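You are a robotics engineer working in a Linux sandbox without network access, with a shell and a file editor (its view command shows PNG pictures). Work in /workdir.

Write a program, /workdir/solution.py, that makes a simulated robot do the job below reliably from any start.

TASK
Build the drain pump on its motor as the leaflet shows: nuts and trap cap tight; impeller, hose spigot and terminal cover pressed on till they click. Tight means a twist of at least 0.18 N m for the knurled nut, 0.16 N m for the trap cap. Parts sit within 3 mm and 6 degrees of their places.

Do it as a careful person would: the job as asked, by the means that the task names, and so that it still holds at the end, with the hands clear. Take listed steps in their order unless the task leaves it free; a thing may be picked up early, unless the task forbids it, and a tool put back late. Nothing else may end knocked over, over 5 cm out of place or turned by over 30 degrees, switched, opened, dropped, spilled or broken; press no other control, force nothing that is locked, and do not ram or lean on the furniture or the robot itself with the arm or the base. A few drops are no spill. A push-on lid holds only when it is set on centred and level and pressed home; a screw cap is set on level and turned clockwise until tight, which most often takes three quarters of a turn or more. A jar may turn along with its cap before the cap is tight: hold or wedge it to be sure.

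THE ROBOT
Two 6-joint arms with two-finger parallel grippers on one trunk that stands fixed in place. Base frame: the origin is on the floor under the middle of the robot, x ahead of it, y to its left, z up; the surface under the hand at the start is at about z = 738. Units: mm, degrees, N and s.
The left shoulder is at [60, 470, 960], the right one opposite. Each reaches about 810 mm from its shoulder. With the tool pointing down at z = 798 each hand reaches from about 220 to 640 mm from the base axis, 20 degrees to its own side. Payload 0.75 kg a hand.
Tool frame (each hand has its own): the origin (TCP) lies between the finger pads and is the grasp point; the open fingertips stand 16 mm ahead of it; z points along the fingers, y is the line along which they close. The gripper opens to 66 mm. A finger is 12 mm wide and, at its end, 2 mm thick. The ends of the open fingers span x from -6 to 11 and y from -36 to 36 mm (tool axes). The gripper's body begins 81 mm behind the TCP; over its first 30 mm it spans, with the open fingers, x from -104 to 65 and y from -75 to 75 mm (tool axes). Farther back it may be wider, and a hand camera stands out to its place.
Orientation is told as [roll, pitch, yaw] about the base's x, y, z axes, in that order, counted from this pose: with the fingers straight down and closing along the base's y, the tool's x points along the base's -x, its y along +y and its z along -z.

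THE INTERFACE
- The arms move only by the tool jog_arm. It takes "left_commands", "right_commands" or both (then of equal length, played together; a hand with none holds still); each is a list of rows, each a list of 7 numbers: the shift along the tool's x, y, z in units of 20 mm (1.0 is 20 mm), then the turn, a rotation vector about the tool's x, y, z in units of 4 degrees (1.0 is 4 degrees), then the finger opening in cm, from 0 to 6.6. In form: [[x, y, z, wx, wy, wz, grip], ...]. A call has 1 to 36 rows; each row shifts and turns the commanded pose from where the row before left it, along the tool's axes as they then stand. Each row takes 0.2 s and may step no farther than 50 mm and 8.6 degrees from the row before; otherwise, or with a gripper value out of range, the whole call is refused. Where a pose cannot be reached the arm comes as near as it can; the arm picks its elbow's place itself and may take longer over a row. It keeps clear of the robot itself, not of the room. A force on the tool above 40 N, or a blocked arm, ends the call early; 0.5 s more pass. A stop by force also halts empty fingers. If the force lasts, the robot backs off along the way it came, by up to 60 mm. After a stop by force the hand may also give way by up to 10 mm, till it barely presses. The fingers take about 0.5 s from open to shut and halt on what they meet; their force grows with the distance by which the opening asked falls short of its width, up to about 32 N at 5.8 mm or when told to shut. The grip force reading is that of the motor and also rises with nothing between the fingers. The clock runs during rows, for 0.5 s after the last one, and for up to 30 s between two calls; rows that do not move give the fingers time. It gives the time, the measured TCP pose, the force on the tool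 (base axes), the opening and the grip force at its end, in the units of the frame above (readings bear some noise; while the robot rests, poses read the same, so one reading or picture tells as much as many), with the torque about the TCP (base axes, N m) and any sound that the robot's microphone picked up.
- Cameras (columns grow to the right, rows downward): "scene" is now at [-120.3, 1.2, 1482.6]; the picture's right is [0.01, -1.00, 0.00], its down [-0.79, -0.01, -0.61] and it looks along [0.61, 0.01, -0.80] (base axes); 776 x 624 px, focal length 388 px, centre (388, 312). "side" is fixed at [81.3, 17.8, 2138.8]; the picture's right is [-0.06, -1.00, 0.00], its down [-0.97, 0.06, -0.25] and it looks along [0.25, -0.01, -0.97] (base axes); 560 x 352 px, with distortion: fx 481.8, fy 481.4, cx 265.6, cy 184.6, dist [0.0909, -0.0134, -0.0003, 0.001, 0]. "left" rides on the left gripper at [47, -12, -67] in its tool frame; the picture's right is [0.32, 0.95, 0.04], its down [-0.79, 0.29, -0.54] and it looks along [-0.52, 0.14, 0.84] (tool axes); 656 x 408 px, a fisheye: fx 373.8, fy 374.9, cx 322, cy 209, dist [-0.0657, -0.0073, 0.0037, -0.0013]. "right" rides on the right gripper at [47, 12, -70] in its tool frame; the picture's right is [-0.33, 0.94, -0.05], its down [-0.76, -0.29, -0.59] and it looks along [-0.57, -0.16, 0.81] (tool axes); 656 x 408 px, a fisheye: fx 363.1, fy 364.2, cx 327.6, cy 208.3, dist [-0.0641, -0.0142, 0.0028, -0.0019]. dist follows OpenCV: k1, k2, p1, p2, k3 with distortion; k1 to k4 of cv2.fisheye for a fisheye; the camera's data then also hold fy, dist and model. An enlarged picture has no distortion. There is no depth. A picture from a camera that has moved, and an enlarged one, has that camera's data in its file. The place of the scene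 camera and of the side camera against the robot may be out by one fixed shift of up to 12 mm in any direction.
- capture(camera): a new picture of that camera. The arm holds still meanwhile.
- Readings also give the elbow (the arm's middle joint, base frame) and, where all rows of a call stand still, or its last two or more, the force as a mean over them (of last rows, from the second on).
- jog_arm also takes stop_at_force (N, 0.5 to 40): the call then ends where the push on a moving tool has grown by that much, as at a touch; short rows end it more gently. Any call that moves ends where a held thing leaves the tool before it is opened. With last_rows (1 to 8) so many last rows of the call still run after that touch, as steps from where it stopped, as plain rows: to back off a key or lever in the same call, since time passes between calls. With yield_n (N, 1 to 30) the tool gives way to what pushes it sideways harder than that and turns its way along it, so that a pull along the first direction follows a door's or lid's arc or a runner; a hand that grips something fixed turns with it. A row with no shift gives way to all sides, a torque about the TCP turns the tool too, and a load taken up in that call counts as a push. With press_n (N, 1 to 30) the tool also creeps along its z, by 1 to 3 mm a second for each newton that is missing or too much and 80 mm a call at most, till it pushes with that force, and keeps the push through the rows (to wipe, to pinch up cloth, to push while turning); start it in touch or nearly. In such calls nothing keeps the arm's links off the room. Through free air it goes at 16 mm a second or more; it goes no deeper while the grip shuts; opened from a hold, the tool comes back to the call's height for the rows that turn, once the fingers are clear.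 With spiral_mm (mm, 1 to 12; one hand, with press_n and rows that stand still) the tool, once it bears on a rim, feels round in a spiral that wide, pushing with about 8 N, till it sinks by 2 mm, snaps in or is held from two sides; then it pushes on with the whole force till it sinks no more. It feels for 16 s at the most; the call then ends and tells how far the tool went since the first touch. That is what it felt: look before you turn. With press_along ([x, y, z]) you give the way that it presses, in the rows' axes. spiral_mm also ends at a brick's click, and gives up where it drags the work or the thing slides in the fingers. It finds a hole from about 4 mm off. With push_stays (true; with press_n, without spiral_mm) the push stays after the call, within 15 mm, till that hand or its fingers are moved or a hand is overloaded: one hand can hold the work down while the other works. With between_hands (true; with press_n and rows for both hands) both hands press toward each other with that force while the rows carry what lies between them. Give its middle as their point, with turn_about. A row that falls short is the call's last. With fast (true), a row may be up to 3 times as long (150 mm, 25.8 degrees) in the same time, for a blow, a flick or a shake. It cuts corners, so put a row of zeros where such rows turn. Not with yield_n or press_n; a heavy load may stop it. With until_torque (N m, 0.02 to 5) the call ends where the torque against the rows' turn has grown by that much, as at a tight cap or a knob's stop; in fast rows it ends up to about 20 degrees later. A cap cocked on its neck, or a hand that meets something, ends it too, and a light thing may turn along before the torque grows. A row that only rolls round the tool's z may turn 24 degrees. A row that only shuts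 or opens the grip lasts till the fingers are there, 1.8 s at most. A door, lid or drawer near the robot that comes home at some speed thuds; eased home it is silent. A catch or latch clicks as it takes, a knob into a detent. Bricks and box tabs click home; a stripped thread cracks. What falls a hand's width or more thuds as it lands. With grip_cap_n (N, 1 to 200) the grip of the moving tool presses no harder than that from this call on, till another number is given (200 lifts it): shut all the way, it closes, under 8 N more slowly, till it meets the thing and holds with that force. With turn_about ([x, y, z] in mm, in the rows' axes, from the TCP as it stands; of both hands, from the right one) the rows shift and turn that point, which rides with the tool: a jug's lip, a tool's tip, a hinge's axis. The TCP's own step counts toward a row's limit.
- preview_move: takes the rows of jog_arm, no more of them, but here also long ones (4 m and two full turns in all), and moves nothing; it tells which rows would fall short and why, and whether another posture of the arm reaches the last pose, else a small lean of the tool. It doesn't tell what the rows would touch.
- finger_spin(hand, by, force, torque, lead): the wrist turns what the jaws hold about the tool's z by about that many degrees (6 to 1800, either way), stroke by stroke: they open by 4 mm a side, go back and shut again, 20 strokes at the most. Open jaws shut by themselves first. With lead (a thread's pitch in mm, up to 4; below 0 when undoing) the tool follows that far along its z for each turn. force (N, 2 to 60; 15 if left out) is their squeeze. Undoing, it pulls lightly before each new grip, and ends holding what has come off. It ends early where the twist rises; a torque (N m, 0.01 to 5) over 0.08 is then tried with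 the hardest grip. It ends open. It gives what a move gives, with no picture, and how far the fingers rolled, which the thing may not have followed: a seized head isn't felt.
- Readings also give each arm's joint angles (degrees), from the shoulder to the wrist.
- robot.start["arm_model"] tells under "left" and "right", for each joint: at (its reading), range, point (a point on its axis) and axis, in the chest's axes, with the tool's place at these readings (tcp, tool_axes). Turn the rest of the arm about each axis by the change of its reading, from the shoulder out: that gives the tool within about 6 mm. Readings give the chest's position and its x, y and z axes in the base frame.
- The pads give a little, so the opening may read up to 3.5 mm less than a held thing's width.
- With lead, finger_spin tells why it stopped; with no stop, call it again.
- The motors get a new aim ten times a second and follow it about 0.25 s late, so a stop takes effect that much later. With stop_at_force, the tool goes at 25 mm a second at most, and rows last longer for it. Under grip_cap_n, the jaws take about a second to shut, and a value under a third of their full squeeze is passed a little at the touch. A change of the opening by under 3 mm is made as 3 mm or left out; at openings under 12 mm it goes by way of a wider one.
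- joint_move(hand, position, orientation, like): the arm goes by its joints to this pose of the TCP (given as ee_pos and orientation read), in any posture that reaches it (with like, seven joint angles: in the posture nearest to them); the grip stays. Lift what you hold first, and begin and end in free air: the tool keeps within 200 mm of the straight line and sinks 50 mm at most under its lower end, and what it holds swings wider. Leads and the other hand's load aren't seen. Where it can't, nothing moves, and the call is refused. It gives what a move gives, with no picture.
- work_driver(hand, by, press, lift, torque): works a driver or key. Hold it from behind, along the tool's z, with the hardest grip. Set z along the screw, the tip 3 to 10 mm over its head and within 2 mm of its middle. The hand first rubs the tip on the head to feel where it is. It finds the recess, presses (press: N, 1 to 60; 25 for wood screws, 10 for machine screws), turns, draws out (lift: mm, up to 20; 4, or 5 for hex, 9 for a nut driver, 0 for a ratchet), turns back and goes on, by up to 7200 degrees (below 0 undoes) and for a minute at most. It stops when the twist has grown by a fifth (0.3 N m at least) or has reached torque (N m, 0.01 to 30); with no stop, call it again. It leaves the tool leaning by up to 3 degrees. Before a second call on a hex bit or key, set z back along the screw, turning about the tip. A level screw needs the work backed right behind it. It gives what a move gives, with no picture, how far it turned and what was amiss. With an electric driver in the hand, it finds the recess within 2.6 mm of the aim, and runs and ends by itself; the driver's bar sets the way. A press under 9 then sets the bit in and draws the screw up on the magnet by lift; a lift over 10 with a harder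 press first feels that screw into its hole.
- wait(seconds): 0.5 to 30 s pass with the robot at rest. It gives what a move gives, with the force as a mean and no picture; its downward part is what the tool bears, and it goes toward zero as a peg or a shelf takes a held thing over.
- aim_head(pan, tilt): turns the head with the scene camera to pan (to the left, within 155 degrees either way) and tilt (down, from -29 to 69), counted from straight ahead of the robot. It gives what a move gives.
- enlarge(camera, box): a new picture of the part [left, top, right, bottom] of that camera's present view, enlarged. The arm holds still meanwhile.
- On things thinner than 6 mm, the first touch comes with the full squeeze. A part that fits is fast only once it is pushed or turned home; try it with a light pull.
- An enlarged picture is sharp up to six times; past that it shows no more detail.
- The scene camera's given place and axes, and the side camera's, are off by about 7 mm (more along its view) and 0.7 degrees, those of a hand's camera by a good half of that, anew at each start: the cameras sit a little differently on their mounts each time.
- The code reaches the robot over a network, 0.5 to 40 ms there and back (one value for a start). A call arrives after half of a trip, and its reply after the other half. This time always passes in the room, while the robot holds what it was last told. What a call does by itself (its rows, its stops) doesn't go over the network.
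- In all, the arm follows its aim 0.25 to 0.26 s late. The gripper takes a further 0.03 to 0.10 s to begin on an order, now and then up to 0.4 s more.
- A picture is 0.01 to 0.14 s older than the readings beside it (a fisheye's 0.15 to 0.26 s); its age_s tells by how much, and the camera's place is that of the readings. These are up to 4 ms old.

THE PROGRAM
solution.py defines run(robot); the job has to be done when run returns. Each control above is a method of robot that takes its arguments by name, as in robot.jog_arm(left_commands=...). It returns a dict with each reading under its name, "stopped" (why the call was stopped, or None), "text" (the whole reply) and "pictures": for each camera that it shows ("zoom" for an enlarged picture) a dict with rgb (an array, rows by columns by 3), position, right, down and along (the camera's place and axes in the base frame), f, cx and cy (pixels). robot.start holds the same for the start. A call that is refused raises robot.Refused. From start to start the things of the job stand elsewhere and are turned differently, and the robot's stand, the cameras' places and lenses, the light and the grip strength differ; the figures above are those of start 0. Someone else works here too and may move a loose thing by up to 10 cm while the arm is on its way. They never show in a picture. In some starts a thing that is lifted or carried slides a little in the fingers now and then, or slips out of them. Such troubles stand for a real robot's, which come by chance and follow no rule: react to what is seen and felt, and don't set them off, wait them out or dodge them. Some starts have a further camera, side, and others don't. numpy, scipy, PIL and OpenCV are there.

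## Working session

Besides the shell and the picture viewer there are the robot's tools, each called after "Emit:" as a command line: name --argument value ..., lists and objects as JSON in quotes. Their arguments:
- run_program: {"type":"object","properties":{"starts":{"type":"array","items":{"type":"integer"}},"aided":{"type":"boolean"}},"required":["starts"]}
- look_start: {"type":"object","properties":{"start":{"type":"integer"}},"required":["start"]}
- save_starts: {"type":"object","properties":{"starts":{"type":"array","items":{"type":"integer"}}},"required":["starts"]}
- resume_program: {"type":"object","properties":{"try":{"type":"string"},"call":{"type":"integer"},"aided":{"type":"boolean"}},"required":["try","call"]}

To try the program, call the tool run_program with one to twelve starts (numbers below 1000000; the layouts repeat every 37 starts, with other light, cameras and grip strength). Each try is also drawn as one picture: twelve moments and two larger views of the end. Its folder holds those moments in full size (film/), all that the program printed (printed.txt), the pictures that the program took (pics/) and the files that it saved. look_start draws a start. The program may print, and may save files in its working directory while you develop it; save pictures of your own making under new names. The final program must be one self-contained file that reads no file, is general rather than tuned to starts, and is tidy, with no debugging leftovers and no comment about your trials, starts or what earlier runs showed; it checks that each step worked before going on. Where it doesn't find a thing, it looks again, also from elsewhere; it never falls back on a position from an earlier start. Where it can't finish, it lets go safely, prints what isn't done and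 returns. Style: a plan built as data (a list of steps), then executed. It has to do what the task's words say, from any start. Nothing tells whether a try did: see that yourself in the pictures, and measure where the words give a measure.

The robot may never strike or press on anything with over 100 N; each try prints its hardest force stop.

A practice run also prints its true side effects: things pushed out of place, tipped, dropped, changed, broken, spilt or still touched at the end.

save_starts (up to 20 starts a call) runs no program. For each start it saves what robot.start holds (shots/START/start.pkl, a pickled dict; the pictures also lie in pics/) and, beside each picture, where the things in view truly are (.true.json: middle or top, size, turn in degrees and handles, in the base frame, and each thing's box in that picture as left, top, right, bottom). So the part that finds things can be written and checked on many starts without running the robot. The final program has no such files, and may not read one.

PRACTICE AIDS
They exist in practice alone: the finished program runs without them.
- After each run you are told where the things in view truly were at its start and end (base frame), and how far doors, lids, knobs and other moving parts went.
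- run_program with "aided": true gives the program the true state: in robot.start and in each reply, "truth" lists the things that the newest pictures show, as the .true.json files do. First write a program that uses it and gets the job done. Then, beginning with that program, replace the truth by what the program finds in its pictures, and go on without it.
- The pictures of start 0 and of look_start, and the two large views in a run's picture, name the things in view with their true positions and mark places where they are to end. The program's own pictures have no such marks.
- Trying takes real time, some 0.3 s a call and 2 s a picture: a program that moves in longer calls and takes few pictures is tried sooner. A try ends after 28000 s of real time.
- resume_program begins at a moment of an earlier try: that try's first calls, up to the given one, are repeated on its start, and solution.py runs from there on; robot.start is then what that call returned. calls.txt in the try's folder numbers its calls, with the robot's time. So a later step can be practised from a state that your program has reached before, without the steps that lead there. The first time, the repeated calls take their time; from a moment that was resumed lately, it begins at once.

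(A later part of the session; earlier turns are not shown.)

```bash
cd /workdir && ls && wc -l src/*.py *.py && cat build.py ed.py lg.sh
```

```text
build.py
dev.py
devtail.py
dims.py
dims2.py
ed.py
exp.py
exp2.py
exp3.py
exp4.py
exp5.py
lg.sh
mont.py
pics
runs
shots
solution.py
src
start0
t1.py
t2.py
t3.py
t4.py
t5.py
t6.py
t7.py
t8.py
tmp
    87 src/a_geom.py
   224 src/b_vision.py
    85 src/c_parts.py
    38 src/d_kin.py
    68 src/e_est.py
   204 src/f_arm.py
    80 src/g_world.py
   118 src/h_plan.py
   267 src/i_job.py
    15 build.py
    27 dev.py
    64 devtail.py
    51 dims.py
    65 dims2.py
     2 ed.py
    58 exp.py
    20 exp2.py
    37 exp3.py
    20 exp4.py
    27 exp5.py
    16 mont.py
  1262 solution.py
    18 t1.py
    23 t2.py
    13 t3.py
    37 t4.py
    13 t5.py
    11 t6.py
    19 t7.py
    18 t8.py
  2987 total
import sys,glob,os,re
names=sys.argv[1]
code=''.join(open(f).read() for f in sorted(glob.glob('/workdir/src/*.py')) if names in('all','final') or os.path.basename(f)[0] in names)
if names=='final': code=''.join(l for l in code.splitlines(True) if not l.rstrip().endswith('# dev'))
for f in sys.argv[2:]: code+='\n\n'+(open(f).read() if f.endswith('.py') else f+'\n')
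open('/workdir/solution.py','w').write(code); compile(code,'solution.py','exec')
import ast,builtins
tree=ast.parse(code); bound=set(dir(builtins))
for n in ast.walk(tree):
    if isinstance(n,ast.Name) and not isinstance(n.ctx,ast.Load): bound.add(n.id)
    elif isinstance(n,(ast.FunctionDef,ast.ClassDef,ast.ExceptHandler)): bound.add(n.name)
    elif isinstance(n,ast.arg): bound.add(n.arg)
    elif isinstance(n,ast.alias): bound.add(n.asname or n.name)
bad={n.id for n in ast.walk(tree) if isinstance(n,ast.Name)}-bound
if bad: print('UNDEFINED',bad)
def sub(f,a,b):
    s=open(f).read(); assert s.count(a)==1,(f,a,s.count(a)); open(f,'w').write(s.replace(a,b))
#!/bin/bash
# lg.sh run [from-call] [exclude regex]
awk -v n=${2:-0} '($1+0>=n || $1 !~ /^[0-9]+$/)' runs/$1*/log.txt | grep -v -E "${3:-see .* ok|held|CHECKPOINT o}" | cut -c1-200 | tr -s ' '
```

```bash
cd /workdir && cat src/a_geom.py src/b_vision.py
```

```text
import itertools
import math
from collections import namedtuple

import cv2
import numpy as np
from scipy.spatial import cKDTree
from scipy.spatial.transform import Rotation

cv2.setNumThreads(1)
DEG = math.pi / 180
X, Y, Z = np.eye(3)


# ---------------------------------------------------------------- poses (4 x 4, mm)

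def rot(vector):
    return cv2.Rodrigues(np.asarray(vector, float))[0]


def rotvec(matrix):
    return Rotation.from_matrix(matrix[:3, :3]).as_rotvec()


def pose(position=(0, 0, 0), rotation=None):
    result = np.eye(4)
    result[:3, 3] = position
    if rotation is not None:
        result[:3, :3] = rotation
    return result


def inv(t):
    return pose(-t[:3, :3].T @ t[:3, 3], t[:3, :3].T)


def apply(t, points):
    return np.asarray(points, float) @ t[:3, :3].T + t[:3, 3]


def unit(vector):
    return vector / (np.linalg.norm(vector, axis=-1, keepdims=True) + 1e-12)


def norm(vector):
    return float(np.linalg.norm(vector))


def wrap(angle, period=2 * math.pi):
    return (angle + period / 2) % period - period / 2


def heading(vector):
    return math.atan2(vector[1], vector[0])


def toward(angle):
    return np.array([math.cos(angle), math.sin(angle), 0.0])


def shifted(t, shift):
    return pose(t[:3, 3] + shift, t[:3, :3])


def turned(t, vector, about):
    """The pose after a turn (rotation vector, base axes) about a point."""
    r = rot(vector)
    return pose(about + r @ (t[:3, 3] - about), r @ t[:3, :3])


def twist(step):
    """Pose from three shifts and a rotation vector."""
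    return pose(step[:3], rot(step[3:]))


def untwist(t):
    return np.r_[t[:3, 3], rotvec(t)]


def upright(position, yaw=0.0):
    return pose(position, rot(Z * yaw))


def turn_between(a, b):
    """Rotation vector of the least turn that takes direction a to direction b."""
    axis = np.cross(a, b)
    return unit(axis) * math.atan2(norm(axis), a @ b)


# ---------------------------------------------------------------- solid models

class Model:
    """Turned solids (x, y, outline as (radius, height) pairs, counter-clockwise) and boxes
    (x0, x1, y0, y1, z0, z1, yaw). Blockers are boxes that only hide, lines are bare edges."""

    def __init__(self, lathes=(), boxes=(), blockers=(), lines=()):
        cones = [(x, y, *a, *b) for x, y, outline in lathes for a, b in zip(outline, outline[1:])]
        cones = np.array(cones, float).reshape(-1, 6)
        flat = np.abs(cones[:, 3] - cones[:, 5]) < 1e-2
        self.discs, self.cones = cones[flat], cones[~flat]
        self.circles = list(dict.fromkeys((x, y, r, z) for x, y, outline in lathes for r, z in outline if r > 0))
        self.boxes = [np.array(box, float) for box in (*boxes, *blockers)]
        self.lines = [(np.array(a, float), np.array(b, float)) for a, b in lines]
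        for box in boxes:
            corners = np.array(list(itertools.product(box[0:2], box[2:4], box[4:6]))) @ rot(Z * box[6]).T
            self.lines += [(corners[i], corners[i | bit]) for i in range(8) for bit in (1, 2, 4) if not i & bit]
        cloud = [self.edges(np.array([0, 0, 1e4]), 5.0)[0]]
        for x, y, r0, z0, r1, z1 in self.cones:
            for share in np.linspace(0, 1, int(abs(z1 - z0) / 9) + 2)[1:-1]:
                ring = np.linspace(0, 2 * math.pi, int(r0) + 3, endpoint=False)
                cloud.append([(r0 + share * (r1 - r0)) * toward(a) + (x, y, z0 + share * (z1 - z0)) for a in ring])
        self.cloud = np.vstack(cloud)
        self.height, self.radius = self.cloud[:, 2].max(), np.hypot(*self.cloud[:, :2].T).max()

    def edges(self, eye, step):
        """Points and directions along all creases and along the outlines seen from the eye."""
        points, tangents = [], []
        for x, y, r, z in self.circles:
            a = np.linspace(0, 2 * math.pi, max(10, int(6.28 * r / step + 0.37)), endpoint=False) + z
            points.append(np.c_[x + r * np.cos(a), y + r * np.sin(a), 0 * a + z])
            tangents.append(np.c_[-np.sin(a), np.cos(a), 0 * a])
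        lines = list(self.lines)
        for x, y, r0, z0, r1, z1 in self.cones:
            cosine = (r0 + (r1 - r0) * (eye[2] - z0) / (z1 - z0)) / (math.hypot(eye[0] - x, eye[1] - y) + 1e-9)
            if abs(cosine) < 0.97 and abs(z1 - z0) > 2.5:
                for sign in (-1, 1):
                    out = toward(heading(eye - (x, y, 0)) + sign * math.acos(cosine))
                    lines.append(((r0 + 0.01) * out + (x, y, z0), (r1 + 0.01) * out + (x, y, z1)))
        for a, b in lines:
            count = int(norm(b - a) / step + 0.37)
            points.append(a + np.outer((np.arange(count) + 0.5) / max(count, 1), b - a))
            tangents.append(np.tile(unit(b - a), (count, 1)))
        return np.vstack(points), np.vstack(tangents)

    def first_hit(self, eye, points):
        """Share of the way from the eye to each point at which the model is first met."""
        d = points - eye
        d[np.abs(d) < 1e-9] = 1e-9
        dx, dy, dz = d[:, :1], d[:, 1:2], d[:, 2:]
        best = np.full(len(d), np.inf)
        if len(self.discs):
            x, y, r0, z0, r1, _ = self.discs.T
            t = (z0 - eye[2]) / dz
            rr = (eye[0] - x + t * dx) ** 2 + (eye[1] - y + t * dy) ** 2
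            best = np.where((t > 0) & ((rr - r0 ** 2) * (rr - r1 ** 2) <= 0), t, np.inf).min(1)
        if len(self.cones):
            x, y, r0, z0, r1, z1 = self.cones.T
            k = (r1 - r0) / (z1 - z0)
            ex, ey, er = eye[0] - x, eye[1] - y, r0 + k * (eye[2] - z0)
            a = dx ** 2 + dy ** 2 - (k * dz) ** 2 + 1e-12
            b = ex * dx + ey * dy - er * k * dz
            gap = b * b - a * (ex ** 2 + ey ** 2 - er ** 2)
            root = np.sqrt(np.abs(gap))
            for t in ((-b - root) / a, (-b + root) / a):
                z = eye[2] + t * dz
                best = np.minimum(best, np.where((gap > 0) & (t > 0) & ((z - z0) * (z - z1) <= 0), t, np.inf).min(1))
        for box in self.boxes:
            r = rot(Z * box[6])
            way = d @ r + 1e-12
            low, high = (box[0:6:2] - eye @ r) / way, (box[1:6:2] - eye @ r) / way
            near, far = np.minimum(low, high).max(1), np.maximum(low, high).min(1)
            best = np.minimum(best, np.where((near < far) & (near > 0), near, np.inf))
        return best

    def hides(self, eye, points):
        return self.first_hit(eye, points) < 1 - 0.25 / np.linalg.norm(points - eye, axis=1)


# ---------------------------------------------------------------- pictures and edge fitting

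Fit = namedtuple("Fit", "pose information support count")


class View:
    """An undistorted picture. All poses in here are in the camera's frame."""
    BINS = 8

    def __init__(self, picture):
        self.rgb = picture["rgb"]
        self.f, self.centre = float(picture["f"]), np.array([picture["cx"], picture["cy"]], float) - 0.5
        u, _, vt = np.linalg.svd(np.c_[picture["right"], picture["down"], picture["along"]])
        self.told = pose(picture["position"], u @ vt)
        self.size = np.array(self.rgb.shape[1::-1])
        self.free = np.ones(self.rgb.shape[:2], np.uint8)
        tone = cv2.GaussianBlur(self.rgb.astype(np.float32), (0, 0), 0.8)
        self.tone = np.sqrt((tone + 6) / (np.percentile(tone[::8, ::8], 90) + 30))
        self._distances = None

    def project(self, points):
        return self.f * points[..., :2] / np.maximum(points[..., 2:], 1.0) + self.centre

    def ray(self, pixels):
        flat = (np.asarray(pixels, float) - self.centre) / self.f
        return np.concatenate([flat, np.ones_like(flat[..., :1])], -1)

    def shows(self, points):
        uv = self.project(points)
        inside = (points[:, 2] > 5) & (uv > 3).all(1) & (uv < self.size - 4).all(1)
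        uv = np.clip(uv, 0, self.size - 1).astype(int)
        return inside & (self.free[uv[:, 1], uv[:, 0]] > 0)

    def distances(self):
        """For each edge direction, the distance in pixels to the nearest clear edge, at half size."""
        if self._distances is None:
            half = cv2.resize(self.tone, None, fx=0.5, fy=0.5, interpolation=cv2.INTER_AREA)
            gx, gy = cv2.Sobel(half, -1, 1, 0), cv2.Sobel(half, -1, 0, 1)
            best = (gx ** 2 + gy ** 2).argmax(2)[..., None]
            gx, gy = (np.take_along_axis(g, best, 2)[..., 0] for g in (gx, gy))
            edge = cv2.Canny((gx * 1000).astype(np.int16), (gy * 1000).astype(np.int16), 170, 330, L2gradient=True) > 0
            angle = np.arctan2(gy, gx) / math.pi * self.BINS
            self._distances = 2 * np.stack([
                cv2.distanceTransform(np.uint8(~(edge & (np.abs(wrap(angle - k, self.BINS)) < 0.95))), cv2.DIST_L2, 3)
                for k in range(self.BINS)]).clip(0, 500)
        return self._distances

    def samples(self, model, where, others, spacing):
        """Visible edge points of the model: pixels, normals and the pixels' change with a twist."""
        eye = inv(where)[:3, 3]
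        points, tangents = model.edges(eye, spacing * norm(eye) / self.f)
        for test in [lambda p: ~self.shows(apply(where, p)), lambda p: model.hides(eye, p)] + [
                lambda p, m=m, t=inv(t): m.hides(t[:3, 3], apply(t @ where, p)) for m, t in others]:
            keep = ~test(points)
            points, tangents = points[keep], tangents[keep]
        seen = apply(where, points)
        uv = self.project(seen)
        along = unit(self.project(seen + 0.01 * tangents @ where[:3, :3].T) - uv)
        moves = [np.tile(axis, (len(points), 1)) for axis in (X, Y, Z)] + [np.cross(axis, points) for axis in (X, Y, Z)]
        moves = np.stack(moves, 1) @ where[:3, :3].T
        change = (self.project(seen[:, None] + 1e-4 * moves) - uv[:, None]) * 1e4
        return uv, np.c_[-along[:, 1], along[:, 0]], change

    def edges_across(self, uv, normals, reach, count=4):
        """The strongest edges along each normal: their offsets and weights."""
        steps = np.arange(-reach - 2, reach + 3, dtype=np.float32)
        along = np.c_[normals[:, 1], -normals[:, 0]]
        strips = [cv2.remap(self.tone, ((uv + k * along)[:, None] + steps[None, :, None] * normals[:, None]).astype(np.float32),
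                            None, cv2.INTER_LINEAR, borderMode=cv2.BORDER_REPLICATE) for k in (-2.5, -1, 1, 2.5)]
        mean = sum(strips) / 4
        slope = np.linalg.norm(mean[:, 2:] - mean[:, :-2], axis=2)
        slant = np.linalg.norm(strips[2] - strips[1], axis=2)[:, 2:-2]
        left, mid, right = slope[:, :-2], slope[:, 1:-1], slope[:, 2:]
        strength = np.where((mid > left) & (mid >= right) & (slant < 0.5 * mid + 0.01) & (mid > 0.03), mid, 0)
        offsets = steps[2:-2] + np.clip(0.5 * (left - right) / (left - 2 * mid + right - 1e-9), -0.5, 0.5)
        top = np.argsort(-strength, 1)[:, :count]
        strength = np.take_along_axis(strength, top, 1)
        return np.take_along_axis(offsets, top, 1), strength ** 2 / (strength ** 2 + 0.12 ** 2)

    def search(self, model, where, spread, others=(), tries=2500):
        """Likely poses round `where`; the columns of spread are twists of one standard deviation."""
        uv, normals, change = self.samples(model, where, others, 7)
        if len(uv) < 12:
            return where
        random = np.random.default_rng(0)
        some = random.permutation(len(uv))[:220]
        uv, normals = uv[some], normals[some]
        change = np.einsum("nkc,kj->jnc", change[some], spread).reshape(spread.shape[1], -1)
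        bins = np.round(np.arctan2(normals[:, 1], normals[:, 0]) / math.pi * self.BINS).astype(int) % self.BINS
        maps = self.distances()
        axes, gains, _ = np.linalg.svd(change / math.sqrt(len(uv)), full_matrices=False)
        crowd = random.normal(size=(tries, len(gains))) * 1.2
        crowd[0] = 0
        width = max(gains[0] * 0.3, 3.0)
        while True:
            at = ((uv.ravel() + crowd @ change) * 0.5 + 0.25).astype(np.int32)
            gap = maps[bins, at[:, 1::2].clip(0, maps.shape[1] - 1), at[:, 0::2].clip(0, maps.shape[2] - 1)]
            score = (1 / (1 + (gap / np.float32(width)) ** 2)).mean(1) - 0.002 * (crowd ** 2).sum(1)
            best = crowd[np.argsort(-score)[:30]]
            if width < 2.5:
                return where @ twist(spread @ best[0])
            jitter = random.normal(size=(30, 25, len(gains))) * np.minimum(0.45 * width / (gains + 1e-9), 0.6)
            jitter[:, 0] = 0
            crowd = (best[:, None] + jitter @ axes.T).reshape(-1, len(gains))
            width *= 0.72

    def refine(self, model, where, spread, others=(), start=None, widths=(4.0, 2.0, 1.1)):
        """Least-squares fit of the model's edges to the picture's, with `where` and spread as the prior."""
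        state = np.zeros(spread.shape[1])
        if start is not None:
            state = np.linalg.lstsq(spread, untwist(inv(where) @ start), rcond=None)[0]
        for width in widths:
            uv, normals, change = self.samples(model, where @ twist(spread @ state), others, 3 + 1.5 * width)
            if len(uv) < 12:
                return Fit(where, np.zeros((6, 6)), 0.0, 0)
            offsets, strength = self.edges_across(uv, normals, int(3 * width + 1))
            full = np.einsum("nkc,nc->nk", change, normals)
            slope, step = full @ spread, np.zeros(len(state))
            trust = min(1.0, 60 / len(uv)) / (0.6 * width) ** 2
            for _ in range(6):
                miss = offsets - (slope @ step)[:, None]
                near = strength * np.exp(-0.5 * (miss / width) ** 2)
                weights = near / (near.sum(1, keepdims=True) + 0.25)
                weight = trust * weights.sum(1)
                step += np.linalg.solve(slope.T @ (slope * weight[:, None]) + np.eye(len(state)),
                                        trust * slope.T @ (weights * miss).sum(1) - state - step)
            state += step
        support = float(((np.abs(miss) < 1.6) * np.sqrt(strength)).max(1).mean())
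        return Fit(where @ twist(spread @ state), full.T @ (full * weight[:, None]), support, len(uv))

    def find(self, model, where, spread, others=()):
        """The better of the fits that begin at the expected pose and at the searched one."""
        starts = [None, self.search(model, where, spread, others)]
        return max((self.refine(model, where, spread, others, start) for start in starts), key=lambda fit: fit.support)


def spread_about(frame, shifts, turns):
    """Twists of a model that is uncertain by shifts (mm) along and turns (degrees) about the axes
    of `frame`, a pose in the model's own frame."""
    axes, origin = frame[:3, :3].T, frame[:3, 3]
    columns = [np.r_[axis * size, 0, 0, 0] for axis, size in zip(axes, np.broadcast_to(shifts, 3)) if size]
    columns += [np.r_[np.cross(origin, axis), axis] * size * DEG for axis, size in zip(axes, np.broadcast_to(turns, 3)) if size]
    return np.array(columns).T
```

```bash
cd /workdir && cat src/c_parts.py src/d_kin.py src/e_est.py
```

```text
# ---------------------------------------------------------------- the pump, at its nominal size

STUDS = [tuple(60 * toward(angle * DEG)[:2]) for angle in (90, -35, 215)]
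OUTLET = tuple(62 * toward(28 * DEG)[:2])


def turned_part(*outline):
    return Model([(0, 0, outline)])


MOTOR = Model(
    [(0, 0, [(24, 6), (24, 46.6), (37, 46.6), (37, 54), (23.9, 54), (23.9, 56.8), (17.4, 56.8), (17, 45), (11, 45), (11, 12)])]
    + [(x, y, [(6.9, 6), (6.9, 90.3), (3, 90.3), (3, 114), (2.2, 115), (0, 115)]) for x, y in STUDS],
    [(-75, 75, -105, 80, 5.5, 6, 0), (-24.2, 24.2, -90, -56, 42, 45.7, 0), (-14.2, 14.2, -79.3, -65, 45.7, 51.4, 0),
     (-44, 44, -90.4, -88.6, 6, 44.2, 0), (-44, 44, -45.3, -43.5, 6, 44.2, 0),
     (4, 10, -72.5, -71.9, 51.4, 60.8, 0), (-10, -4, -72.5, -71.9, 51.4, 60.8, 0)]
    + [(30, 68.5, -8.5, 8.5, 47, 53.7, heading(stud)) for stud in STUDS],
    [(-40, 40, -88, -46, 7, 42, 0), (-31, 31, -44, 12, 14, 35, 0), (-28, 28, -95, -90, 14, 35, 0)])
HOUSING = Model(
    [(0, 0, [(29.5, 0), (37, 0), (37, 46), (35, 48), (28, 48), (28, 64), (24, 64), (24, 75), (23, 76), (20.4, 76),
             (18.9, 74.5), (18.9, 42.4), (11.6, 42.4), (11.6, 40), (29.5, 40), (29.5, 0)]),
     (*OUTLET, [(0, 16), (16.6, 16), (16.6, 38), (13, 38), (13, 52.5), (12, 53.6), (10.6, 53.6), (9.4, 52.4), (9.4, 34), (0, 34)])]
    + [(x, y, [(3.7, 36), (10.6, 36), (10.6, 48), (3.7, 48), (3.7, 36)]) for x, y in STUDS],
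    [(33, 54, -4.9, 4.9, 36.4, 47.6, heading(stud)) for stud in STUDS],
    [(33, 50, -8, 8, 18, 36, heading(OUTLET))])
ROTOR = turned_part((0, 0), (8, 0), (9.9, 2), (9.9, 32.3), (9.2, 33), (6.5, 33), (6.5, 53.9), (5.3, 55.1), (3, 55.1),
                    (3, 63.3), (2.2, 64.2), (0, 64.2))
SEAL = turned_part((6.9, 0), (15.4, 0), (16.4, 1), (16.4, 14), (15.4, 15), (8.15, 15), (6.9, 13.75), (6.9, 0))
IMPELLER = Model([(0, 0, [(0, 0), (8, 0), (8, 20.5), (6.5, 22), (0, 22)])],
                 [(7, 22, -1.45, 1.45, 0.1, 11.8, k * 90 * DEG) for k in range(4)])
GASKET = turned_part((24.85, 0), (28, 0), (28.75, 0.8), (28.75, 7.4), (28.15, 8), (25.6, 8), (24.85, 7.2), (24.85, 0))
NUT = turned_part((3.25, 0), (7, 0), (7, 5.2), (12.45, 5.2), (12.45, 14.95), (11.4, 16), (3.25, 16), (3.25, 0))
VALVE = turned_part((0, 0), (8, 0), (8.95, 1), (8.95, 20), (8.95, 22.5), (6, 26), (0, 26))
SPIGOT = turned_part((14.5, 0), (16.5, 0), (16.5, 29), (14.4, 31), (11.1, 31), (11.1, 51), (10, 52), (7.8, 52), (7.8, 27),
                     (13.4, 27), (13.4, 1.2), (14.5, 0))
STRAINER = turned_part((0, 0), (16.5, 0), (18.55, 1.6), (18.55, 39.4), (17.95, 40), (15.45, 40), (15.45, 3), (0, 3))
CAP = turned_part((0, 26), (24.5, 26), (24.5, 0), (27.95, 0), (27.95, 27.9), (26.95, 29), (0, 29))
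COVER = Model([], [(-18, 18, -11, 11, 0, 20, 0)])
BLOCK = Model([(0, 0, [(11, 20.02), (11, -0.02)])], [(-30, 30, -30, 30, 0, 20, 0)])

# A grip is across the part's axis, or on its wall at that radius.
Grip = namedtuple("Grip", "height width wall", defaults=(0,))
# pinch: the grip to fit the part with; waist: the grip to carry it with; squeeze in N;
# period: the turn in degrees after which it fits again, 0 for any turn
Kind = namedtuple("Kind", "name model pinch waist squeeze period")
KINDS = {kind.name: kind for kind in [
    Kind("motor", MOTOR, None, None, 0, 360),
    Kind("rotor block", BLOCK, None, None, 0, 90),
    Kind("magnet rotor", ROTOR, Grip(50, 13), Grip(28, 20), 20, 0),
    Kind("shaft seal", SEAL, Grip(13, 33), Grip(11, 33), 8, 0),
    Kind("impeller", IMPELLER, Grip(19.5, 16), Grip(20, 16), 30, 0),
    Kind("gasket ring", GASKET, Grip(5, 4, 26.8), Grip(4.5, 4, 26.8), 8, 0),
    Kind("housing", HOUSING, Grip(72, 48), Grip(73, 48), 30, 360),
    Kind("knurled nut", NUT, Grip(11.5, 25), Grip(11.5, 25), 25, 0),
    Kind("check valve", VALVE, Grip(22, 18), Grip(16, 18), 12, 0),
    Kind("hose spigot", SPIGOT, Grip(40, 22), Grip(21, 33), 30, 0),
    Kind("coin strainer", STRAINER, Grip(36, 37), Grip(28, 37), 12, 0),
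    Kind("trap cap", CAP, Grip(16, 56), Grip(16, 56), 25, 0),
    Kind("terminal cover", COVER, Grip(14, 22), Grip(12, 22), 25, 180),
]}


def finger_edges(width):
    """The edges of both fingers that stand out in a hand camera's picture, in the tool's frame."""
    edges = [((-1.27, -0.07, 16), (-15.71, 3.96, -24)), ((8.61, 3.52, 14), (14.25, 15.76, -14)), ((8.21, -0.07, 16), (-1.27, -0.07, 16))]
    return Model(lines=[[(x, side * (width / 2 + y), z) for x, y, z in edge] for edge in edges for side in (-1, 1)])


def hand_room(points, opening):
    """How near a hand comes to any of these points of its tool frame; negative where it meets them."""
    x, y, z = points[:, 0], np.abs(points[:, 1]), points[:, 2]
    back = np.clip(16 - z, 0, None)
    solids = [(x - 8.5 - 0.2 * back, -1.5 - 0.36 * back - x, y - opening / 2 - np.minimum(2.5 + 0.44 * back, 36), z - 16),
              (x - 62, 25 - x, y - 28, z + 62), (x - 65, -104 - x, y - 75, z + 81, -150 - z), (np.abs(x) - 50, y - 45, z + 150, -240 - z)]
    room = 200.0
    for gaps in solids:
        gaps = np.array(gaps)
        room = (np.linalg.norm(np.maximum(gaps, 0), axis=0) + np.minimum(gaps.max(0), 0)).min(initial=room)
    return room


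HAND_CORNERS = np.array([*itertools.product((65, -104), (-75, 75), (-81, -150)), *itertools.product((62,), (-28, 28), (-62,))])
PINCH, WALL_PINCH = np.array([0.0, 0.0, 10.0]), np.array([2.0, 0.0, 14.0])


# ---------------------------------------------------------------- arm kinematics

UPPER_ARM, FOREARM, HAND_LENGTH = (59.55, 300.0), 300.0, 199.8
TOOL_AXES = np.array([[0.0, 0, 1], [0, 1, 0], [-1, 0, 0]])
FINGERS_DOWN = np.diag([-1.0, 1, -1])
JOINT_LOW = np.array([-170, -98, 14, -170, -100, -172]) * DEG
JOINT_HIGH = np.array([170, 67, 173, 170, 122, 172]) * DEG


def forward(q, shoulder, longer=(0, 0, 0)):
    r = rot(Z * q[0]) @ rot(Y * q[1])
    elbow = shoulder + r @ (UPPER_ARM[0], 0, UPPER_ARM[1] + longer[0])
    r = r @ rot(Y * (q[2] - 90 * DEG))
    wrist = elbow + r[:, 0] * (FOREARM + longer[1])
    r = r @ rot(X * q[3]) @ rot(Y * q[4]) @ rot(X * q[5])
    return pose(wrist + r[:, 0] * (HAND_LENGTH + longer[2]), r @ TOOL_AXES)


def inverse(tool, shoulder):
    """Joint angles with the elbow up and the wrist unflipped, or None out of reach."""
    x, y, z = tool[:3, 3] - HAND_LENGTH * tool[:3, 2] - shoulder
    upper, span = math.hypot(*UPPER_ARM), math.sqrt(x * x + y * y + z * z)
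    if not 60 < span < upper + FOREARM:
        return None
    bend, kink = math.acos((span ** 2 - upper ** 2 - FOREARM ** 2) / (2 * upper * FOREARM)), math.atan2(*UPPER_ARM)
    lean = math.atan2(math.hypot(x, y), z) - math.atan2(FOREARM * math.sin(bend), upper + FOREARM * math.cos(bend))
    q = [math.atan2(y, x), lean - kink, bend + kink]
    r = (rot(Z * q[0]) @ rot(Y * (q[1] + q[2] - 90 * DEG))).T @ tool[:3, :3] @ TOOL_AXES.T
    return np.array(q + [math.atan2(r[1, 0], -r[2, 0]), math.acos(np.clip(r[0, 0], -1, 1)), math.atan2(r[0, 1], r[0, 2])])


def jacobian(q, shoulder):
    """Shift (mm) and turn of the tool, in base axes, for a turn of each joint."""
    here = forward(q, shoulder)
    moved = [forward(q + step, shoulder) for step in 1e-5 * np.eye(6)]
    return 1e5 * np.array([np.r_[t[:3, 3] - here[:3, 3], rotvec(t[:3, :3] @ here[:3, :3].T)] for t in moved]).T


# ---------------------------------------------------------------- what is known, and how well

class Belief:
    """One Kalman filter over the errors of arms and cameras and the places of the things."""

    def __init__(self):
        self.state, self.covariance, self.slots = np.zeros(0), np.zeros((0, 0)), {}

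    def __getitem__(self, key):
        return self.state[self.slots[key]]

    def reset(self, key, value, deviation):
        if key not in self.slots:
            self.slots[key] = len(self.state) + np.arange(len(deviation))
            self.state = np.r_[self.state, np.zeros(len(deviation))]
            self.covariance = np.pad(self.covariance, (0, len(deviation)))
        at = self.slots[key]
        self.state[at] = value
        self.covariance[at] = self.covariance[:, at] = 0
        self.loosen(key, deviation)

    def loosen(self, key, deviation):
        self.covariance[self.slots[key], self.slots[key]] += np.square(deviation)

    def fade(self, key, share, deviation):
        at = self.slots[key]
        self.state[at] *= share
        self.covariance[at] *= share
        self.covariance[:, at] *= share
        self.loosen(key, np.multiply(deviation, math.sqrt(1 - share ** 2)))

    def _slope(self, predict, keys):
        back, slope = inv(predict()), np.zeros((6, len(self.state)))
        for i in np.concatenate([self.slots[key] for key in keys]):
            self.state[i] += 1e-5
            slope[:, i] = untwist(back @ predict()) * 1e5
            self.state[i] -= 1e-5
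        return slope

    def spread(self, predict, keys):
        """Twists of one standard deviation of a predicted pose."""
        slope = self._slope(predict, keys)
        sizes, axes = np.linalg.eigh(slope @ self.covariance @ slope.T)
        return axes * np.sqrt(np.maximum(sizes, 1e-12))

    def update(self, predict, keys, fit, size, blur=0.16):
        """Takes in the fitted pose of a model of this size that is true to `blur` mm, unless it contradicts the belief."""
        sizes, axes = np.linalg.eigh(fit.information)
        whiten, before = (axes * np.sqrt(np.maximum(sizes, 0))).T, self.state.copy()
        errors = blur * whiten @ np.c_[np.diag([0.5, 0.5, 1.0, *[0.7 / size] * 3]), np.r_[inv(fit.pose)[:3, 3] / size, 0, 0, 0]]
        noise = np.eye(6) + errors @ errors.T
        for _ in range(4):
            slope = whiten @ self._slope(predict, keys)
            miss = whiten @ untwist(inv(predict()) @ fit.pose) + slope @ (self.state - before)
            weight = np.linalg.inv(slope @ self.covariance @ slope.T + noise)
            gain = self.covariance @ slope.T @ weight
            step = before + gain @ miss - self.state
            self.state += step
            if norm(slope @ step) < 30:
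                break
        if miss @ weight @ miss > 45:
            self.state = before
            return False
        keep = np.eye(len(before)) - gain @ slope
        self.covariance = keep @ self.covariance @ keep.T + gain @ noise @ gain.T
        return True
```

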